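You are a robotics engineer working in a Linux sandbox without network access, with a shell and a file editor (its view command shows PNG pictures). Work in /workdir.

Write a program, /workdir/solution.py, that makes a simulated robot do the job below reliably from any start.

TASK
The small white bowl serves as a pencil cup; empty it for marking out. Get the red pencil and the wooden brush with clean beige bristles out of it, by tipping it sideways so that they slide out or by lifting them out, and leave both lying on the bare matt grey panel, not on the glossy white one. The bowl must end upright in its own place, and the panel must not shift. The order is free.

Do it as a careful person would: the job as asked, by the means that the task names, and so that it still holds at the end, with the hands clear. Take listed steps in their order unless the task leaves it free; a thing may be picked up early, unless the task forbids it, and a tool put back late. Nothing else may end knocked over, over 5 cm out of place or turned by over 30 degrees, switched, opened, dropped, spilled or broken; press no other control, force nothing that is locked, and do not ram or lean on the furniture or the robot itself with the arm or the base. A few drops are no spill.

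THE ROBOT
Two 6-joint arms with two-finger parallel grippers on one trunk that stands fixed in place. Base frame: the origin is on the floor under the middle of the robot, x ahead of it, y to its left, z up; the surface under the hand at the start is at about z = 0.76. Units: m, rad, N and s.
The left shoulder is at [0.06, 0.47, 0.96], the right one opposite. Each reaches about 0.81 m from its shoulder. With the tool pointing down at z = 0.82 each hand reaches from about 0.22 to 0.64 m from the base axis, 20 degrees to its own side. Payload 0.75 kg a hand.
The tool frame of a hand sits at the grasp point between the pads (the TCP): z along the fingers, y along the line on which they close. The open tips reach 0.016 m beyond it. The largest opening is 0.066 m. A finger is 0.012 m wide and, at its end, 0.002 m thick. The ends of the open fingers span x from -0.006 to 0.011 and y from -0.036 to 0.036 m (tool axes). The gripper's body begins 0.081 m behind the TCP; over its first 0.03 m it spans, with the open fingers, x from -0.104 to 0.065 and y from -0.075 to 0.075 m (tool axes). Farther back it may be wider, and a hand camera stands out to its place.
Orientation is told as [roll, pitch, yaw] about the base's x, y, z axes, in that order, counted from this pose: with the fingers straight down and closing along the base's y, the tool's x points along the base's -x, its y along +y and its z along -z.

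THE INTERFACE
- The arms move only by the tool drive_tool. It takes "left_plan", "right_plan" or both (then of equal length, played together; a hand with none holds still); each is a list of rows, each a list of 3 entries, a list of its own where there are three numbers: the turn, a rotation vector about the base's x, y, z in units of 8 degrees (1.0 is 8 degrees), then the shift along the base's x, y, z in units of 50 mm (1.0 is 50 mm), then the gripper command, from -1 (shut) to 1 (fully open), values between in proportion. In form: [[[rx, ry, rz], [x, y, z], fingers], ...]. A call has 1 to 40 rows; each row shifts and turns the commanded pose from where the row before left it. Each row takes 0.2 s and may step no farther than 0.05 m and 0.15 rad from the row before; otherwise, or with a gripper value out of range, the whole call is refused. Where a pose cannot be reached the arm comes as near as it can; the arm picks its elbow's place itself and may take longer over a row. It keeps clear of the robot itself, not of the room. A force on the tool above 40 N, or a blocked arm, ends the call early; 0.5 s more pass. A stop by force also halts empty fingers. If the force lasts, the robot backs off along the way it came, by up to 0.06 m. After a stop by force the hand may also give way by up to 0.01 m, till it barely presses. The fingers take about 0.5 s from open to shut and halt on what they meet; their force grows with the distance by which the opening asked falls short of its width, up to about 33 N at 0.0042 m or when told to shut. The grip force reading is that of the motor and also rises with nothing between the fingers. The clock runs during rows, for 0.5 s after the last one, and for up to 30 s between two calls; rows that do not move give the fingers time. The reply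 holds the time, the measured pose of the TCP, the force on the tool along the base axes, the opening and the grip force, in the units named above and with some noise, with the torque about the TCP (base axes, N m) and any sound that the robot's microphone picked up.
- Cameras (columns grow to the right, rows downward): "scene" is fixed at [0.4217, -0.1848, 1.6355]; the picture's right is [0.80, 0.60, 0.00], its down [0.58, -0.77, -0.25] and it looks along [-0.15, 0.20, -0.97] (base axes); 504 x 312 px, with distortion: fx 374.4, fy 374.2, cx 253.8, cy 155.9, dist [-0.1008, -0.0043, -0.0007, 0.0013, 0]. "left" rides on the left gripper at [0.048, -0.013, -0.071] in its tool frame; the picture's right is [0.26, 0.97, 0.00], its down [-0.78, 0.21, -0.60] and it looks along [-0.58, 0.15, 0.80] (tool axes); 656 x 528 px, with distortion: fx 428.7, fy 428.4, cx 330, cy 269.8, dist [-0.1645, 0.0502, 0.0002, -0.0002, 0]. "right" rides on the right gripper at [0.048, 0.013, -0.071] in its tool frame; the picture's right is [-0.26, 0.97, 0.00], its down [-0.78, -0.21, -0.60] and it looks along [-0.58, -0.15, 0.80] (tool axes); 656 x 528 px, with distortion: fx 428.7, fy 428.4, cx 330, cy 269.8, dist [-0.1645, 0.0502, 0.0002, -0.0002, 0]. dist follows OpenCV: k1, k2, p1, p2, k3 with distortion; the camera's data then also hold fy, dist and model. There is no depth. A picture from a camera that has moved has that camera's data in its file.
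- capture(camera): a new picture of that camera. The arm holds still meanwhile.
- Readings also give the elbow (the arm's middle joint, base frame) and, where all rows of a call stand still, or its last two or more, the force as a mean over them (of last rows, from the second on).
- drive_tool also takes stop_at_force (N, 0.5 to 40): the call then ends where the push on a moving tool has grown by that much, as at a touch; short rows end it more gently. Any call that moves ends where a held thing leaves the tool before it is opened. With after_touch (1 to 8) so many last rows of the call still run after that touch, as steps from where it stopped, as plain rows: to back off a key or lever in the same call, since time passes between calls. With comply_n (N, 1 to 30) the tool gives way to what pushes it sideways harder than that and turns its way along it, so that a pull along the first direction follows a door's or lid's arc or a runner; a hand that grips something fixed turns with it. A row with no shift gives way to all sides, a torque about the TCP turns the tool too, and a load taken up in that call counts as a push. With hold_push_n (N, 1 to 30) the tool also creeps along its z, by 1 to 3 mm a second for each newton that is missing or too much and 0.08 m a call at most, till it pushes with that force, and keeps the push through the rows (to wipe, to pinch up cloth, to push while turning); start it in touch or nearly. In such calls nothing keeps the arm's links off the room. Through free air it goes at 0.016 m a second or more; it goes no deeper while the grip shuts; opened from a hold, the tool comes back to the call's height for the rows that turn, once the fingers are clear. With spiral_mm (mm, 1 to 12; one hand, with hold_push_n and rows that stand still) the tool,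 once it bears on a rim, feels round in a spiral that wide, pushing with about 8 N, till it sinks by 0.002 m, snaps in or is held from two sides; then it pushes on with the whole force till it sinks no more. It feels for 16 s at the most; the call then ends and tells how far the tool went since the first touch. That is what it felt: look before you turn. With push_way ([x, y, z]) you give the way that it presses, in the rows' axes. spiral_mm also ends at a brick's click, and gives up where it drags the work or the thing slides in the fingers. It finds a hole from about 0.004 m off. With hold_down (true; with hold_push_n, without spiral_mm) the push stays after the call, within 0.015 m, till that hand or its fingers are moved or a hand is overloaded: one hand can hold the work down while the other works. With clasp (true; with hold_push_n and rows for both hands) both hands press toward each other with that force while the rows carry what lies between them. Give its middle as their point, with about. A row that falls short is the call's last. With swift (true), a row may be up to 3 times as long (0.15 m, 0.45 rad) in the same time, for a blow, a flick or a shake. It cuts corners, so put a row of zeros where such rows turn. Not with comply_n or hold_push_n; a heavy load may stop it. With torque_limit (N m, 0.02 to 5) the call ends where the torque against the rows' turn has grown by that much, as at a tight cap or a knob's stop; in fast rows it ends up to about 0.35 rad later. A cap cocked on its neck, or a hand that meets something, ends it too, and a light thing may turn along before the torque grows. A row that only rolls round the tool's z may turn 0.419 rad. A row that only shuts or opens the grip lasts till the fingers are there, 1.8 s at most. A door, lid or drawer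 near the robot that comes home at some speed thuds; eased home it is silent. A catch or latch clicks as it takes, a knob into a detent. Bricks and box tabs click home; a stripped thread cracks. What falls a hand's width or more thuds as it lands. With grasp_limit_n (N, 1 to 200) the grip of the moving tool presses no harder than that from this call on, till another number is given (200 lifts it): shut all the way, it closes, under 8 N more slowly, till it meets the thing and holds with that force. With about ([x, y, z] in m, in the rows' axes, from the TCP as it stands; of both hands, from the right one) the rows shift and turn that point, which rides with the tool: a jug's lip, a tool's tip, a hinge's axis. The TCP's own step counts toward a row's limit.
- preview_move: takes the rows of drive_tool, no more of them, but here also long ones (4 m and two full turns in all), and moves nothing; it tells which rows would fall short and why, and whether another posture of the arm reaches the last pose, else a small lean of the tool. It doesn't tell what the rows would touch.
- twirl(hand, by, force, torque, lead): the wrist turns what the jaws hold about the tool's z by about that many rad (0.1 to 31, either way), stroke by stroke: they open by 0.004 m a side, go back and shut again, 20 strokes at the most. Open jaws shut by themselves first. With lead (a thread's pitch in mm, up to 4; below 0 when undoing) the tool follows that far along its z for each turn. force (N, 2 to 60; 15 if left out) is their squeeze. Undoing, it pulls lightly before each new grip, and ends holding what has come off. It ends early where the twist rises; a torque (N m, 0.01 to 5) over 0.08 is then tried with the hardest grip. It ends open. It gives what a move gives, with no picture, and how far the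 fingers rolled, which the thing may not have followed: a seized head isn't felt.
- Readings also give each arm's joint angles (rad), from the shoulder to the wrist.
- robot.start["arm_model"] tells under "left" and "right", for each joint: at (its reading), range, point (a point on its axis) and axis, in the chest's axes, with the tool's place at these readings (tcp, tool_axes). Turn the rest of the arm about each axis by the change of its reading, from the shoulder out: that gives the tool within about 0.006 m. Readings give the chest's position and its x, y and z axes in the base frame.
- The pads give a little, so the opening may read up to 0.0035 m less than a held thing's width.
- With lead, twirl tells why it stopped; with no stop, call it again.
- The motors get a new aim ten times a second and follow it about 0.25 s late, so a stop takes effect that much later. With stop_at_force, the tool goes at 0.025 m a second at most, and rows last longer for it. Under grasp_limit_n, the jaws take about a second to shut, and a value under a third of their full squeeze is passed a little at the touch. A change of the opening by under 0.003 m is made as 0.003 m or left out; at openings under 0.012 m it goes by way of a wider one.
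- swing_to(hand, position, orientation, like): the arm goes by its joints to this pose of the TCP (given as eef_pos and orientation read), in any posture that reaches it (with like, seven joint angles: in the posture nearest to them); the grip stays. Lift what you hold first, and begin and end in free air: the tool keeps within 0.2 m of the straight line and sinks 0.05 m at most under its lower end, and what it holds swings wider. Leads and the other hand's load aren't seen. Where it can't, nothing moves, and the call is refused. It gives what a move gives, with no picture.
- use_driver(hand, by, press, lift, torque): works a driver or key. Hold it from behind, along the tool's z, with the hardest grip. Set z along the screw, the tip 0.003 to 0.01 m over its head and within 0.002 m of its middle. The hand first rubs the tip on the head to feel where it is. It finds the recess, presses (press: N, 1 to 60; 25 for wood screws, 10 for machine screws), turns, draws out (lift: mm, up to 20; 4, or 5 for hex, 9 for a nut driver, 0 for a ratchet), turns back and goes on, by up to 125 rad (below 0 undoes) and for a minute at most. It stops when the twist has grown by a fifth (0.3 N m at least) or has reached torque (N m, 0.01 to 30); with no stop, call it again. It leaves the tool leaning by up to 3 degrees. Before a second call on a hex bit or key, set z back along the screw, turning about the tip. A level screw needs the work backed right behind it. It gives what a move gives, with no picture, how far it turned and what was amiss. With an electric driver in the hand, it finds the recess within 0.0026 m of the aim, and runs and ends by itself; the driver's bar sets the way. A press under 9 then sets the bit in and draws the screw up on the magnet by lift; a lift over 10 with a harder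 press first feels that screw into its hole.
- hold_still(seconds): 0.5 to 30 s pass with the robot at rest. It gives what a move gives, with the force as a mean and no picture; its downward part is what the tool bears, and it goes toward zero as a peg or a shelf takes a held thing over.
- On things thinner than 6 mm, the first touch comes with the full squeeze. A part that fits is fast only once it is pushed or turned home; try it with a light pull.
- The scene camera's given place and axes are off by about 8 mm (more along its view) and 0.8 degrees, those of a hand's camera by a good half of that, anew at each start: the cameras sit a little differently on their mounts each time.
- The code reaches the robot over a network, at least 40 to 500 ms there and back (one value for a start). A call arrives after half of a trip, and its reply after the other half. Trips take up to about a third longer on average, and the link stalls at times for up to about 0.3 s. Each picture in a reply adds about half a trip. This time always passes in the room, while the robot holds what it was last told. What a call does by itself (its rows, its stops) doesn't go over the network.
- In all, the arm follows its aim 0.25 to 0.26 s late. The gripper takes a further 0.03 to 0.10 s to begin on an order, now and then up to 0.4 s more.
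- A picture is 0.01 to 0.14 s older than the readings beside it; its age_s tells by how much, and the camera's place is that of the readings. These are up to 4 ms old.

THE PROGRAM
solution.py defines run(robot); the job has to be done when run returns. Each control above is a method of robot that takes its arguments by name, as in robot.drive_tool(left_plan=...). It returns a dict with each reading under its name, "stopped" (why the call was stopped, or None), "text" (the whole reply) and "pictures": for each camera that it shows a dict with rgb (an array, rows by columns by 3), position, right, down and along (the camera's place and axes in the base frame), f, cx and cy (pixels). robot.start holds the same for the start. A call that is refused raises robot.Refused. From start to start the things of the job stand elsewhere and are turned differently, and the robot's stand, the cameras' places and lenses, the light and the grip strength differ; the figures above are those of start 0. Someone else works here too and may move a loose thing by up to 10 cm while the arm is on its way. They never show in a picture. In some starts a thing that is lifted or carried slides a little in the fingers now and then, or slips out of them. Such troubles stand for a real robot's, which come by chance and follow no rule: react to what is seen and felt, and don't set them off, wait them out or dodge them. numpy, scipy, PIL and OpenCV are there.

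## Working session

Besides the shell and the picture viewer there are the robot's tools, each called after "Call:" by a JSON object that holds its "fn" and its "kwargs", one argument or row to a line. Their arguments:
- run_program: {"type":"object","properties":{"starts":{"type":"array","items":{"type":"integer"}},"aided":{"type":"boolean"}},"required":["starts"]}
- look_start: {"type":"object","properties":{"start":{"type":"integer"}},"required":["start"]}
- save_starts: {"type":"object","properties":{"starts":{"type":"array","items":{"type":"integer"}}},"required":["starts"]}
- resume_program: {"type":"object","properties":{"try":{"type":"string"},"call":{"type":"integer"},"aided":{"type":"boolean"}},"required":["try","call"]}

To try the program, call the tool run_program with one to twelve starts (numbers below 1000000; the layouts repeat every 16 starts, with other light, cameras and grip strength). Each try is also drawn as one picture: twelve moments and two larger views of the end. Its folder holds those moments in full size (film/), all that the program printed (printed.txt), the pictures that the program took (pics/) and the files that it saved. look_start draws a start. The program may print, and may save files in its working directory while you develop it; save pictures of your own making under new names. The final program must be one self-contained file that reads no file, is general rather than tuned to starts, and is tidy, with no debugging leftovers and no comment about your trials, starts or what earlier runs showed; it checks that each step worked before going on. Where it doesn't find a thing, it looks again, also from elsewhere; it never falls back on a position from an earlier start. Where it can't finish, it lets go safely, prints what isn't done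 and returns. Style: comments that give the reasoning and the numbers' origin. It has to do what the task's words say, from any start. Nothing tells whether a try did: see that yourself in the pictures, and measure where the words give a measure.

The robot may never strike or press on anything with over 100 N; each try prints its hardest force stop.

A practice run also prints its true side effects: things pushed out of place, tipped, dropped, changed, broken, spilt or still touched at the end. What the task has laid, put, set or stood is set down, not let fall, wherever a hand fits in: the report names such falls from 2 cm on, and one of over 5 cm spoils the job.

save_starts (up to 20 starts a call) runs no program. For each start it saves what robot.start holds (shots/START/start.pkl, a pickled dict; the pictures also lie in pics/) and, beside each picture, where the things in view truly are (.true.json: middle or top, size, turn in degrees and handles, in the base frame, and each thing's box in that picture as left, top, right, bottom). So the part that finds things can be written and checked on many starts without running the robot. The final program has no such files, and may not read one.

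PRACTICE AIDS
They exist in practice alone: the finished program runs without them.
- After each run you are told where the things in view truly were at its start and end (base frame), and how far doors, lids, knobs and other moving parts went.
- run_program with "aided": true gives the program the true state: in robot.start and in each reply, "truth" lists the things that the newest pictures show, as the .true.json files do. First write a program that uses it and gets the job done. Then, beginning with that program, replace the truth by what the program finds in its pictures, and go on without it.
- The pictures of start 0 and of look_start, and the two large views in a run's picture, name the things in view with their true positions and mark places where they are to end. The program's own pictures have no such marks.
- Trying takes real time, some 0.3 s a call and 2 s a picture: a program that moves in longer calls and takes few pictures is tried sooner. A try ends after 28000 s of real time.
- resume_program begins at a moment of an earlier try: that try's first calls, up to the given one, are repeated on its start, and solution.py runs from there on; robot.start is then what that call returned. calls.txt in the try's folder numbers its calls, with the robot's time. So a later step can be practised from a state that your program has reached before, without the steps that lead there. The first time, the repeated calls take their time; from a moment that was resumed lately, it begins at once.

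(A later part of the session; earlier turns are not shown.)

Call:
{"fn": "run_program", "kwargs": {
  "starts": [69,56,7,999999,16,10,0,2,4,12,18,6],
  "aided": true
}}

```text
start 69: the program ran to its end; ended at 239 s after 119 calls; force stops 0; side effects: none; picture: runs/027_start69/film.png
truly, at the start (base frame, m): pencil middle [0.485, 0.199, 0.81], turned -90.0 degrees; bare panel top [0.419, -0.128, 0.768], turned -111.0 degrees; paint brush middle [0.51, 0.199, 0.809], turned -93.0 degrees; small bowl middle [0.5, 0.16, 0.786], turned -90.0 degrees; bare panel middle [0.419, -0.128, 0.764], turned -109.0 degrees; unpainted slat middle [0.63, 0.4, 0.764], turned -89.0 degrees; unpainted slat middle [0.636, 0.448, 0.764], turned -90.0 degrees; glue brush middle [0.59, -0.363, 0.764], turned 38.0 degrees
truly, at the end (base frame, m): pencil middle [0.408, -0.155, 0.772], turned 138.0 degrees; bare panel top [0.419, -0.128, 0.768], turned -112.0 degrees; paint brush middle [0.433, -0.103, 0.772], turned -39.0 degrees; veined round pebble middle [0.541, -0.49, 0.767], turned 66.0 degrees; round pebble middle [0.55, -0.506, 0.769], turned -29.0 degrees; small long pebble middle [0.55, -0.478, 0.766], turned -166.0 degrees; speckled round pebble middle [0.55, -0.523, 0.767], turned -142.0 degrees; chipped pebble middle [0.556, -0.49, 0.768], turned 111.0 degrees; small veined round pebble middle [0.549, -0.537, 0.767], turned -80.0 degrees; speckled round pebble middle [0.55, -0.555, 0.767], turned 147.0 degrees; small veined angular pebble middle [0.565, -0.48, 0.767], turned 22.0 degrees; round pebble middle [0.545, -0.574, 0.77], turned 125.0 degrees; speckled long pebble middle [0.562, -0.529, 0.766], turned 34.0 degrees; veined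 angular pebble middle [0.569, -0.514, 0.767], turned 40.0 degrees; speckled round pebble middle [0.565, -0.544, 0.77], turned -163.0 degrees; large angular pebble middle [0.579, -0.491, 0.771], turned -136.0 degrees
Setback: the pencil has moved
The pencil and the brush lie on the grey panel.

start 56: the program ran to its end; ended at 142 s after 93 calls; force stops 0; side effects: none; picture: runs/027_start56/film.png
truly, at the start (base frame, m): pencil middle [0.435, 0.149, 0.81], turned -90.0 degrees; bare panel top [0.352, -0.099, 0.768], turned 150.0 degrees; paint brush middle [0.46, 0.149, 0.809], turned -93.0 degrees; bare panel middle [0.352, -0.099, 0.764], turned 152.0 degrees; small bowl middle [0.45, 0.11, 0.786], turned -90.0 degrees; unpainted slat middle [0.58, 0.35, 0.764], turned -89.0 degrees; unpainted slat middle [0.586, 0.398, 0.764], turned -90.0 degrees; unpainted slat middle [0.58, 0.446, 0.764], turned -87.0 degrees; painted board middle [0.655, -0.064, 0.764], turned -91.0 degrees; red-streaked slat middle [0.682, -0.072, 0.772], turned -92.0 degrees; pink-and-green slat middle [0.682, -0.038, 0.772], turned -90.0 degrees; blue-dabbed slat middle [0.681, -0.105, 0.772], turned -91.0 degrees; red-tipped slat middle [0.677, -0.132, 0.772], turned -92.0 degrees; unpainted slat middle [0.586, 0.494, 0.764], turned -90.0 degrees; red-blotched slat middle [0.682, -0.009, 0.772], turned -88.0 degrees; paper sheet middle [0.65, -0.25, 0.76], its own corners [[0.502, -0.145, 0.76], [0.502, -0.355, 0.761], [0.798, -0.355, 0.761], [0.799, -0.145, 0.76]], 100% lying open
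truly, at the end (base frame, m): pencil middle [0.365, -0.106, 0.772], turned -98.0 degrees; bare panel top [0.352, -0.099, 0.768], turned 151.0 degrees; paint brush middle [0.321, -0.086, 0.772], turned -101.0 degrees; veined round pebble middle [0.491, -0.54, 0.767], turned 66.0 degrees; small long pebble middle [0.5, -0.528, 0.766], turned -166.0 degrees; round pebble middle [0.5, -0.556, 0.769], turned -29.0 degrees; chipped pebble middle [0.506, -0.54, 0.768], turned 111.0 degrees; small veined angular pebble middle [0.515, -0.53, 0.767], turned 22.0 degrees; speckled round pebble middle [0.5, -0.573, 0.767], turned -142.0 degrees; small veined round pebble middle [0.499, -0.587, 0.767], turned -80.0 degrees; large angular pebble middle [0.529, -0.541, 0.771], turned -136.0 degrees; veined angular pebble middle [0.519, -0.564, 0.767], turned 40.0 degrees; speckled long pebble middle [0.512, -0.579, 0.766], turned 34.0 degrees; speckled round pebble middle [0.5, -0.605, 0.767], turned 147.0 degrees; speckled round pebble middle [0.515, -0.594, 0.77], turned -163.0 degrees; round pebble middle [0.495, -0.624, 0.77], turned 125.0 degrees
Setback: the left arm stopped: stopped in row 7 (left hand): the held thing left the tool; the commanded pose is now the measured one
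The pencil and the brush lie on the grey panel.

start 7: the program ran to its end; ended at 121 s after 72 calls; force stops 0; side effects: none; picture: runs/027_start7/film.png
truly, at the start (base frame, m): pencil middle [0.435, 0.099, 0.81], turned -90.0 degrees; bare panel top [0.321, -0.14, 0.768], turned 166.0 degrees; paint brush middle [0.46, 0.099, 0.809], turned -93.0 degrees; small bowl middle [0.45, 0.06, 0.786], turned -90.0 degrees; bare panel middle [0.321, -0.14, 0.764], turned 168.0 degrees; unpainted slat middle [0.58, 0.3, 0.764], turned -89.0 degrees; unpainted slat middle [0.586, 0.348, 0.764], turned -90.0 degrees; unpainted slat middle [0.58, 0.396, 0.764], turned -87.0 degrees; painted board middle [0.655, -0.114, 0.764], turned -91.0 degrees; red-tipped slat middle [0.677, -0.182, 0.772], turned -92.0 degrees; blue-dabbed slat middle [0.681, -0.155, 0.772], turned -91.0 degrees; paper sheet middle [0.65, -0.3, 0.76], its own corners [[0.501, -0.195, 0.76], [0.501, -0.405, 0.761], [0.798, -0.405, 0.761], [0.798, -0.195, 0.76]], 100% lying open; glued panel middle [0.657, -0.293, 0.764], turned -88.0 degrees; red-streaked slat middle [0.682, -0.122, 0.772], turned -92.0 degrees; unpainted slat middle [0.586, 0.444, 0.764], turned -90.0 degrees; red-blotched slat middle [0.682, -0.059, 0.772], turned -88.0 degrees
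truly, at the end (base frame, m): pencil middle [0.349, -0.146, 0.772], turned -82.0 degrees; bare panel top [0.321, -0.14, 0.768], turned 166.0 degrees; paint brush middle [0.292, -0.135, 0.772], turned -83.0 degrees; veined round pebble middle [0.491, -0.59, 0.767], turned 66.0 degrees; chipped pebble middle [0.506, -0.59, 0.768], turned 111.0 degrees; round pebble middle [0.5, -0.606, 0.769], turned -29.0 degrees; small veined angular pebble middle [0.515, -0.58, 0.767], turned 22.0 degrees; speckled round pebble middle [0.499, -0.623, 0.767], turned -142.0 degrees; glue brush middle [0.54, -0.463, 0.764], turned 38.0 degrees; large angular pebble middle [0.529, -0.591, 0.771], turned -136.0 degrees; veined angular pebble middle [0.518, -0.614, 0.767], turned 40.0 degrees; small veined round pebble middle [0.499, -0.637, 0.767], turned -80.0 degrees; speckled long pebble middle [0.512, -0.629, 0.766], turned 34.0 degrees; speckled round pebble middle [0.515, -0.644, 0.77], turned -163.0 degrees; long pebble middle [0.552, -0.58, 0.767], turned 14.0 degrees; angular pebble middle [0.537, -0.615, 0.769], turned -60.0 degrees
The pencil and the brush lie on the grey panel.

start 999999: the program ran to its end; ended at 311 s after 199 calls; force stops 0; side effects: none; picture: runs/027_start999999/film.png
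truly, at the start (base frame, m): pencil middle [0.435, 0.149, 0.81], turned -90.0 degrees; bare panel top [0.415, -0.138, 0.768], turned 33.0 degrees; paint brush middle [0.46, 0.149, 0.809], turned -93.0 degrees; bare panel middle [0.415, -0.138, 0.764], turned 35.0 degrees; small bowl middle [0.45, 0.11, 0.786], turned -90.0 degrees; unpainted slat middle [0.58, 0.35, 0.764], turned -89.0 degrees; unpainted slat middle [0.586, 0.398, 0.764], turned -90.0 degrees; painted board middle [0.655, -0.064, 0.764], turned -91.0 degrees; red-tipped slat middle [0.677, -0.132, 0.772], turned -92.0 degrees; unpainted slat middle [0.58, 0.446, 0.764], turned -87.0 degrees; paper sheet middle [0.65, -0.25, 0.76], its own corners [[0.501, -0.145, 0.76], [0.501, -0.355, 0.761], [0.798, -0.355, 0.761], [0.798, -0.145, 0.76]], 100% lying open; glued panel middle [0.657, -0.243, 0.764], turned -88.0 degrees; blue-dabbed slat middle [0.681, -0.105, 0.772], turned -91.0 degrees; red-streaked slat middle [0.682, -0.072, 0.772], turned -92.0 degrees; pink-and-green slat middle [0.682, -0.039, 0.772], turned -90.0 degrees; glue brush middle [0.54, -0.413, 0.764], turned 38.0 degrees
truly, at the end (base frame, m): pencil middle [0.396, -0.162, 0.772], turned -76.0 degrees; bare panel top [0.415, -0.138, 0.768], turned 33.0 degrees; paint brush middle [0.437, -0.127, 0.772], turned -77.0 degrees; veined round pebble middle [0.491, -0.54, 0.767], turned 66.0 degrees; small long pebble middle [0.5, -0.528, 0.766], turned -166.0 degrees; round pebble middle [0.5, -0.556, 0.769], turned -29.0 degrees; chipped pebble middle [0.506, -0.54, 0.768], turned 111.0 degrees; small veined angular pebble middle [0.515, -0.53, 0.767], turned 22.0 degrees; speckled round pebble middle [0.499, -0.573,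 0.767], turned -142.0 degrees; small veined round pebble middle [0.499, -0.587, 0.767], turned -80.0 degrees; large angular pebble middle [0.529, -0.541, 0.771], turned -136.0 degrees; veined angular pebble middle [0.518, -0.564, 0.767], turned 40.0 degrees; speckled long pebble middle [0.512, -0.579, 0.766], turned 34.0 degrees; speckled round pebble middle [0.5, -0.605, 0.767], turned 147.0 degrees; speckled round pebble middle [0.515, -0.594, 0.77], turned -163.0 degrees; round pebble middle [0.495, -0.624, 0.77], turned 125.0 degrees
Setback: the brush has moved
Setback: the fingers missed the brush
The pencil and the brush lie on the grey panel.

start 16: the program ran to its end; ended at 157 s after 102 calls; force stops 0; side effects: none; picture: runs/027_start16/film.png
truly, at the start (base frame, m): pencil middle [0.435, 0.149, 0.81], turned -90.0 degrees; bare panel top [0.348, -0.121, 0.768], turned -72.0 degrees; paint brush middle [0.46, 0.149, 0.809], turned -93.0 degrees; bare panel middle [0.348, -0.121, 0.764], turned -70.0 degrees; small bowl middle [0.45, 0.11, 0.786], turned -90.0 degrees; painted board middle [0.655, -0.064, 0.764], turned -91.0 degrees; red-streaked slat middle [0.682, -0.072, 0.772], turned -92.0 degrees; pink-and-green slat middle [0.682, -0.039, 0.772], turned -90.0 degrees; blue-dabbed slat middle [0.681, -0.105, 0.772], turned -91.0 degrees; red-tipped slat middle [0.677, -0.132, 0.772], turned -92.0 degrees; red-blotched slat middle [0.682, -0.009, 0.772], turned -88.0 degrees; unpainted slat middle [0.58, 0.35, 0.764], turned -89.0 degrees; paper sheet middle [0.65, -0.25, 0.76], its own corners [[0.501, -0.145, 0.76], [0.501, -0.355, 0.761], [0.798, -0.355, 0.761], [0.798, -0.145, 0.76]], 100% lying open; glued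 panel middle [0.657, -0.243, 0.764], turned -88.0 degrees; unpainted slat middle [0.586, 0.398, 0.764], turned -90.0 degrees
truly, at the end (base frame, m): pencil middle [0.358, -0.15, 0.772], turned -180.0 degrees; bare panel top [0.348, -0.121, 0.768], turned -72.0 degrees; paint brush middle [0.333, -0.099, 0.772], turned -7.0 degrees; veined round pebble middle [0.491, -0.54, 0.767], turned 66.0 degrees; small long pebble middle [0.5, -0.528, 0.766], turned -166.0 degrees; round pebble middle [0.5, -0.556, 0.769], turned -29.0 degrees; chipped pebble middle [0.506, -0.54, 0.768], turned 111.0 degrees; small veined angular pebble middle [0.515, -0.53, 0.767], turned 22.0 degrees; speckled round pebble middle [0.499, -0.573, 0.767], turned -142.0 degrees; small veined round pebble middle [0.499, -0.587, 0.767], turned -80.0 degrees; large angular pebble middle [0.529, -0.541, 0.771], turned -136.0 degrees; veined angular pebble middle [0.518, -0.564, 0.767], turned 40.0 degrees; speckled long pebble middle [0.512, -0.579, 0.766], turned 34.0 degrees; speckled round pebble middle [0.5, -0.605, 0.767], turned 147.0 degrees; speckled round pebble middle [0.515, -0.594, 0.77], turned -163.0 degrees; round pebble middle [0.495, -0.624, 0.77], turned 125.0 degrees
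The pencil and the brush lie on the grey panel.

start 10: the program ran to its end; ended at 147 s after 102 calls; force stops 0; side effects: none; picture: runs/027_start10/film.png
truly, at the start (base frame, m): pencil middle [0.435, 0.099, 0.81], turned -90.0 degrees; bare panel top [0.429, -0.172, 0.768], turned -158.0 degrees; paint brush middle [0.46, 0.099, 0.809], turned -93.0 degrees; small bowl middle [0.45, 0.06, 0.786], turned -90.0 degrees; bare panel middle [0.429, -0.172, 0.764], turned -156.0 degrees; unpainted slat middle [0.58, 0.3, 0.764], turned -89.0 degrees; unpainted slat middle [0.586, 0.348, 0.764], turned -90.0 degrees; unpainted slat middle [0.58, 0.396, 0.764], turned -87.0 degrees; unpainted slat middle [0.586, 0.444, 0.764], turned -90.0 degrees; painted board middle [0.655, -0.114, 0.764], turned -91.0 degrees; red-tipped slat middle [0.677, -0.182, 0.772], turned -92.0 degrees; red-streaked slat middle [0.682, -0.122, 0.772], turned -92.0 degrees; blue-dabbed slat middle [0.681, -0.155, 0.772], turned -91.0 degrees; pink-and-green slat middle [0.682, -0.089, 0.772], turned -90.0 degrees; unpainted slat middle [0.58, 0.492, 0.764], turned -91.0 degrees; red-blotched slat middle [0.682, -0.059, 0.772], turned -88.0 degrees
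truly, at the end (base frame, m): pencil middle [0.455, -0.167, 0.772], turned -86.0 degrees; bare panel top [0.429, -0.172, 0.768], turned -158.0 degrees; paint brush middle [0.405, -0.188, 0.772], turned -86.0 degrees; veined round pebble middle [0.491, -0.59, 0.767], turned 66.0 degrees; chipped pebble middle [0.506, -0.59, 0.768], turned 111.0 degrees; round pebble middle [0.5, -0.606, 0.769], turned -29.0 degrees; small veined angular pebble middle [0.515, -0.58, 0.767], turned 22.0 degrees; glue brush middle [0.54, -0.463, 0.764], turned 38.0 degrees; speckled round pebble middle [0.499, -0.623, 0.767], turned -142.0 degrees; large angular pebble middle [0.529, -0.591, 0.771], turned -136.0 degrees; veined angular pebble middle [0.518, -0.614, 0.767], turned 40.0 degrees; speckled long pebble middle [0.512, -0.629, 0.766], turned 34.0 degrees; long pebble middle [0.552, -0.58, 0.767], turned 14.0 degrees; speckled round pebble middle [0.515, -0.644, 0.77], turned -163.0 degrees; angular pebble middle [0.537, -0.615, 0.769], turned -60.0 degrees; angular pebble middle [0.546, -0.6, 0.768], turned 112.0 degrees
The pencil and the brush lie on the grey panel.

start 0: the program ran to its end; ended at 272 s after 149 calls; force stops 0; side effects: none; picture: runs/027_start0/film.png
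truly, at the start (base frame, m): pencil middle [0.435, 0.149, 0.81], turned -90.0 degrees; bare panel top [0.348, -0.121, 0.768], turned -72.0 degrees; paint brush middle [0.46, 0.149, 0.809], turned -93.0 degrees; bare panel middle [0.348, -0.121, 0.764], turned -70.0 degrees; small bowl middle [0.45, 0.11, 0.786], turned -90.0 degrees; painted board middle [0.655, -0.064, 0.764], turned -91.0 degrees; unpainted slat middle [0.58, 0.35, 0.764], turned -89.0 degrees; pink-and-green slat middle [0.682, -0.038, 0.772], turned -90.0 degrees; red-streaked slat middle [0.682, -0.072, 0.772], turned -92.0 degrees; blue-dabbed slat middle [0.681, -0.105, 0.772], turned -91.0 degrees; red-blotched slat middle [0.682, -0.009, 0.772], turned -88.0 degrees; red-tipped slat middle [0.677, -0.132, 0.772], turned -92.0 degrees
truly, at the end (base frame, m): pencil middle [0.352, -0.141, 0.772], turned 175.0 degrees; bare panel top [0.348, -0.121, 0.768], turned -72.0 degrees; paint brush middle [0.341, -0.098, 0.772], turned -7.0 degrees; veined round pebble middle [0.491, -0.54, 0.767], turned 66.0 degrees; small long pebble middle [0.5, -0.528, 0.766], turned -166.0 degrees; round pebble middle [0.5, -0.556, 0.769], turned -29.0 degrees; chipped pebble middle [0.506, -0.54, 0.768], turned 111.0 degrees; small veined angular pebble middle [0.515, -0.53, 0.767], turned 22.0 degrees; speckled round pebble middle [0.5, -0.573, 0.767], turned -142.0 degrees; small veined round pebble middle [0.499, -0.587, 0.767], turned -80.0 degrees; large angular pebble middle [0.529, -0.541, 0.771], turned -136.0 degrees; veined angular pebble middle [0.519, -0.564, 0.767], turned 40.0 degrees; speckled long pebble middle [0.512, -0.579, 0.766], turned 34.0 degrees; speckled round pebble middle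 [0.5, -0.605, 0.767], turned 147.0 degrees; speckled round pebble middle [0.515, -0.594, 0.77], turned -163.0 degrees; round pebble middle [0.495, -0.624, 0.77], turned 125.0 degrees
Setback: the pencil is no longer under the hand
The pencil and the brush lie on the grey panel.

start 2: the program ran to its end; ended at 110 s after 70 calls; force stops 0; side effects: none; picture: runs/027_start2/film.png
truly, at the start (base frame, m): pencil middle [0.485, 0.049, 0.81], turned -90.0 degrees; bare panel top [0.465, -0.208, 0.768], turned -109.0 degrees; paint brush middle [0.51, 0.049, 0.809], turned -93.0 degrees; bare panel middle [0.465, -0.208, 0.764], turned -107.0 degrees; small bowl middle [0.5, 0.01, 0.786], turned -90.0 degrees; unpainted slat middle [0.63, 0.25, 0.764], turned -89.0 degrees; unpainted slat middle [0.636, 0.298, 0.764], turned -90.0 degrees; unpainted slat middle [0.63, 0.346, 0.764], turned -87.0 degrees; painted board middle [0.705, -0.164, 0.764], turned -91.0 degrees; unpainted slat middle [0.636, 0.394, 0.764], turned -90.0 degrees; red-tipped slat middle [0.727, -0.232, 0.772], turned -92.0 degrees; blue-dabbed slat middle [0.731, -0.205, 0.772], turned -91.0 degrees; red-streaked slat middle [0.732, -0.172, 0.772], turned -92.0 degrees; pink-and-green slat middle [0.732, -0.139, 0.772], turned -90.0 degrees; paper sheet middle [0.7, -0.35, 0.76], its own corners [[0.551, -0.245, 0.76], [0.551, -0.455, 0.761], [0.848, -0.455, 0.761], [0.848, -0.245, 0.76]], 100% lying open; red-blotched slat middle [0.732, -0.109, 0.772], turned -88.0 degrees
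truly, at the end (base frame, m): pencil middle [0.458, -0.239, 0.772], turned -178.0 degrees; bare panel top [0.465, -0.208, 0.768], turned -109.0 degrees; paint brush middle [0.481, -0.19, 0.772], turned -178.0 degrees; veined round pebble middle [0.541, -0.64, 0.767], turned 66.0 degrees; glue brush middle [0.59, -0.513, 0.764], turned 38.0 degrees; chipped pebble middle [0.556, -0.64, 0.768], turned 111.0 degrees; small veined angular pebble middle [0.565, -0.63, 0.767], turned 22.0 degrees; bare panel middle [0.465, -0.208, 0.764], turned -107.0 degrees; round pebble middle [0.55, -0.656, 0.769], turned -29.0 degrees; unpainted slat middle [0.63, 0.442, 0.764], turned -91.0 degrees; speckled round pebble middle [0.549, -0.673, 0.767], turned -142.0 degrees; large angular pebble middle [0.579, -0.641, 0.771], turned -136.0 degrees; veined angular pebble middle [0.568, -0.664, 0.767], turned 40.0 degrees; small veined round pebble middle [0.549, -0.687, 0.767], turned -80.0 degrees; unpainted slat middle [0.636, 0.394, 0.764], turned -90.0 degrees; speckled long pebble middle [0.562, -0.68, 0.766], turned 34.0 degrees
The pencil and the brush lie on the grey panel.

start 4: the program ran to its end; ended at 368 s after 205 calls; force stops 0; side effects: none; picture: runs/027_start4/film.png
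truly, at the start (base frame, m): pencil middle [0.485, 0.199, 0.81], turned -90.0 degrees; bare panel top [0.437, -0.152, 0.768], turned -147.0 degrees; paint brush middle [0.51, 0.199, 0.809], turned -93.0 degrees; bare panel middle [0.437, -0.152, 0.764], turned -145.0 degrees; small bowl middle [0.5, 0.16, 0.786], turned -90.0 degrees; unpainted slat middle [0.63, 0.4, 0.764], turned -89.0 degrees; painted board middle [0.705, -0.014, 0.764], turned -91.0 degrees; red-tipped slat middle [0.727, -0.082, 0.772], turned -92.0 degrees; paper sheet middle [0.7, -0.2, 0.76], its own corners [[0.551, -0.095, 0.76], [0.551, -0.305, 0.761], [0.848, -0.305, 0.761], [0.848, -0.095, 0.76]], 100% lying open; unpainted slat middle [0.636, 0.448, 0.764], turned -90.0 degrees; glued panel middle [0.707, -0.193, 0.764], turned -88.0 degrees; blue-dabbed slat middle [0.731, -0.055, 0.772], turned -91.0 degrees; red-streaked slat middle [0.732, -0.022, 0.772], turned -92.0 degrees; glue brush middle [0.59, -0.363, 0.764], turned 38.0 degrees; pink-and-green slat middle [0.732, 0.011, 0.772], turned -90.0 degrees; red-blotched slat middle [0.733, 0.041, 0.772], turned -88.0 degrees
truly, at the end (base frame, m): pencil middle [0.412, -0.165, 0.772], turned -74.0 degrees; bare panel top [0.437, -0.152, 0.768], turned -147.0 degrees; paint brush middle [0.455, -0.138, 0.772], turned 106.0 degrees; veined round pebble middle [0.541, -0.49, 0.767], turned 66.0 degrees; round pebble middle [0.55, -0.506, 0.769], turned -29.0 degrees; small long pebble middle [0.55, -0.478, 0.766], turned -166.0 degrees; speckled round pebble middle [0.549, -0.523, 0.767], turned -142.0 degrees; chipped pebble middle [0.556, -0.49, 0.768], turned 111.0 degrees; small veined round pebble middle [0.549,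 -0.537, 0.767], turned -80.0 degrees; speckled round pebble middle [0.55, -0.555, 0.767], turned 147.0 degrees; round pebble middle [0.545, -0.574, 0.77], turned 125.0 degrees; small veined angular pebble middle [0.565, -0.48, 0.767], turned 22.0 degrees; speckled long pebble middle [0.562, -0.53, 0.766], turned 34.0 degrees; veined angular pebble middle [0.568, -0.514, 0.767], turned 40.0 degrees; speckled round pebble middle [0.565, -0.544, 0.77], turned -163.0 degrees; speckled round pebble middle [0.547, -0.596, 0.768], turned -159.0 degrees
Setback: the brush is no longer under the hand
Setback: the right arm stopped: stopped in row 25 (right hand): the held thing left the tool; the commanded pose is now the measured one
The pencil and the brush lie on the grey panel.

start 12: the program ran to its end; ended at 180 s after 134 calls; force stops 0; side effects: none; picture: runs/027_start12/film.png
truly, at the start (base frame, m): pencil middle [0.435, 0.099, 0.81], turned -90.0 degrees; bare panel top [0.389, -0.119, 0.768], turned -6.0 degrees; paint brush middle [0.46, 0.099, 0.809], turned -93.0 degrees; bare panel middle [0.389, -0.119, 0.764], turned -4.0 degrees; small bowl middle [0.45, 0.06, 0.786], turned -90.0 degrees; unpainted slat middle [0.58, 0.3, 0.764], turned -89.0 degrees; unpainted slat middle [0.586, 0.348, 0.764], turned -90.0 degrees; unpainted slat middle [0.58, 0.396, 0.764], turned -87.0 degrees; unpainted slat middle [0.586, 0.444, 0.764], turned -90.0 degrees; unpainted slat middle [0.58, 0.492, 0.764], turned -91.0 degrees; painted board middle [0.655, -0.114, 0.764], turned -91.0 degrees; pink-and-green slat middle [0.682, -0.088, 0.772], turned -90.0 degrees; red-streaked slat middle [0.682, -0.122, 0.772], turned -92.0 degrees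; red-blotched slat middle [0.682, -0.059, 0.772], turned -88.0 degrees; blue-dabbed slat middle [0.681, -0.155, 0.772], turned -91.0 degrees; red-tipped slat middle [0.677, -0.182, 0.772], turned -92.0 degrees
truly, at the end (base frame, m): pencil middle [0.41, -0.115, 0.772], turned -114.0 degrees; bare panel top [0.394, -0.121, 0.768], turned -6.0 degrees; paint brush middle [0.341, -0.114, 0.772], turned -100.0 degrees; veined round pebble middle [0.491, -0.59, 0.767], turned 66.0 degrees; chipped pebble middle [0.506, -0.59, 0.768], turned 111.0 degrees; round pebble middle [0.5, -0.606, 0.769], turned -29.0 degrees; small veined angular pebble middle [0.515, -0.58, 0.767], turned 22.0 degrees; glue brush middle [0.54, -0.463, 0.764], turned 38.0 degrees; speckled round pebble middle [0.5, -0.623, 0.767], turned -142.0 degrees; large angular pebble middle [0.529, -0.591, 0.771], turned -136.0 degrees; veined angular pebble middle [0.519, -0.614, 0.767], turned 40.0 degrees; small veined round pebble middle [0.499, -0.637, 0.767], turned -80.0 degrees; speckled long pebble middle [0.512, -0.629, 0.766], turned 34.0 degrees; speckled round pebble middle [0.5, -0.655, 0.767], turned 147.0 degrees; long pebble middle [0.552, -0.58, 0.767], turned 14.0 degrees; speckled round pebble middle [0.515, -0.644, 0.77], turned -163.0 degrees
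The pencil and the brush lie on the grey panel.

start 18: the program ran to its end; ended at 97 s after 69 calls; force stops 0; side effects: none; picture: runs/027_start18/film.png
truly, at the start (base frame, m): pencil middle [0.485, 0.049, 0.81], turned -90.0 degrees; bare panel top [0.465, -0.208, 0.768], turned -109.0 degrees; paint brush middle [0.51, 0.049, 0.809], turned -93.0 degrees; bare panel middle [0.465, -0.208, 0.764], turned -107.0 degrees; small bowl middle [0.5, 0.01, 0.786], turned -90.0 degrees; painted board middle [0.705, -0.164, 0.764], turned -91.0 degrees; red-streaked slat middle [0.732, -0.172, 0.772], turned -92.0 degrees; pink-and-green slat middle [0.732, -0.139, 0.772], turned -90.0 degrees; blue-dabbed slat middle [0.731, -0.205, 0.772], turned -91.0 degrees; red-tipped slat middle [0.727, -0.232, 0.772], turned -92.0 degrees; red-blotched slat middle [0.732, -0.109, 0.772], turned -88.0 degrees; unpainted slat middle [0.63, 0.25, 0.764], turned -89.0 degrees; paper sheet middle [0.7, -0.35, 0.76], its own corners [[0.551, -0.245, 0.76], [0.551, -0.455, 0.761], [0.848, -0.455, 0.761], [0.848, -0.245, 0.76]], 100% lying open; glued panel middle [0.707, -0.343, 0.764], turned -88.0 degrees; unpainted slat middle [0.636, 0.298, 0.764], turned -90.0 degrees; unpainted slat middle [0.63, 0.346, 0.764], turned -87.0 degrees
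truly, at the end (base frame, m): pencil middle [0.453, -0.25, 0.772], turned 176.0 degrees; bare panel top [0.465, -0.208, 0.768], turned -109.0 degrees; paint brush middle [0.474, -0.19, 0.772], turned -174.0 degrees; glue brush middle [0.59, -0.513, 0.764], turned 38.0 degrees; chipped pebble middle [0.556, -0.64, 0.768], turned 111.0 degrees; small veined angular pebble middle [0.565, -0.63, 0.767], turned 22.0 degrees; bare panel middle [0.465, -0.208, 0.764], turned -107.0 degrees; round pebble middle [0.55, -0.656, 0.769], turned -29.0 degrees; speckled round pebble middle [0.549, -0.673, 0.767], turned -142.0 degrees; unpainted slat middle [0.63, 0.442, 0.764], turned -91.0 degrees; large angular pebble middle [0.579, -0.641, 0.771], turned -136.0 degrees; veined angular pebble middle [0.568, -0.664, 0.767], turned 40.0 degrees; unpainted slat middle [0.636, 0.394, 0.764], turned -90.0 degrees; long pebble middle [0.602, -0.63, 0.767], turned 14.0 degrees; unpainted slat middle [0.63, 0.346, 0.764], turned -87.0 degrees; angular pebble middle [0.587, -0.665, 0.769], turned -60.0 degrees
The pencil and the brush lie on the grey panel.

start 6: the program ran to its end; ended at 127 s after 69 calls; force stops 0; side effects: none; picture: runs/027_start6/film.png
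truly, at the start (base frame, m): pencil middle [0.435, 0.099, 0.81], turned -90.0 degrees; bare panel top [0.362, -0.15, 0.768], turned -98.0 degrees; paint brush middle [0.46, 0.099, 0.809], turned -93.0 degrees; bare panel middle [0.362, -0.15, 0.764], turned -96.0 degrees; small bowl middle [0.45, 0.06, 0.786], turned -90.0 degrees; painted board middle [0.655, -0.114, 0.764], turned -91.0 degrees; red-tipped slat middle [0.677, -0.182, 0.772], turned -92.0 degrees; blue-dabbed slat middle [0.681, -0.155, 0.772], turned -91.0 degrees; paper sheet middle [0.65, -0.3, 0.76], its own corners [[0.501, -0.195, 0.76], [0.501, -0.405, 0.761], [0.798, -0.405, 0.761], [0.798, -0.195, 0.76]], 100% lying open; glued panel middle [0.657, -0.293, 0.764], turned -88.0 degrees; red-streaked slat middle [0.682, -0.122, 0.772], turned -92.0 degrees; pink-and-green slat middle [0.682, -0.089, 0.772], turned -90.0 degrees; red-blotched slat middle [0.682, -0.059, 0.772], turned -88.0 degrees; glue brush middle [0.54, -0.463, 0.764], turned 38.0 degrees; unpainted slat middle [0.58, 0.3, 0.764], turned -89.0 degrees; unpainted slat middle [0.586, 0.348, 0.764], turned -90.0 degrees
truly, at the end (base frame, m): pencil middle [0.355, -0.118, 0.772], turned -163.0 degrees; bare panel top [0.362, -0.15, 0.768], turned -98.0 degrees; paint brush middle [0.355, -0.161, 0.772], turned -165.0 degrees; veined round pebble middle [0.491, -0.59, 0.767], turned 66.0 degrees; chipped pebble middle [0.506, -0.59, 0.768], turned 111.0 degrees; round pebble middle [0.5, -0.606, 0.769], turned -29.0 degrees; small veined angular pebble middle [0.515, -0.58, 0.767], turned 22.0 degrees; speckled round pebble middle [0.499, -0.623, 0.767], turned -142.0 degrees; glue brush middle [0.54, -0.463, 0.764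], turned 38.0 degrees; large angular pebble middle [0.529, -0.591, 0.771], turned -136.0 degrees; small veined round pebble middle [0.499, -0.637, 0.767], turned -80.0 degrees; veined angular pebble middle [0.518, -0.614, 0.767], turned 40.0 degrees; speckled long pebble middle [0.512, -0.629, 0.766], turned 34.0 degrees; speckled round pebble middle [0.5, -0.655, 0.767], turned 147.0 degrees; speckled round pebble middle [0.515, -0.644, 0.77], turned -163.0 degrees; long pebble middle [0.552, -0.58, 0.767], turned 14.0 degrees
The pencil and the brush lie on the grey panel.
```

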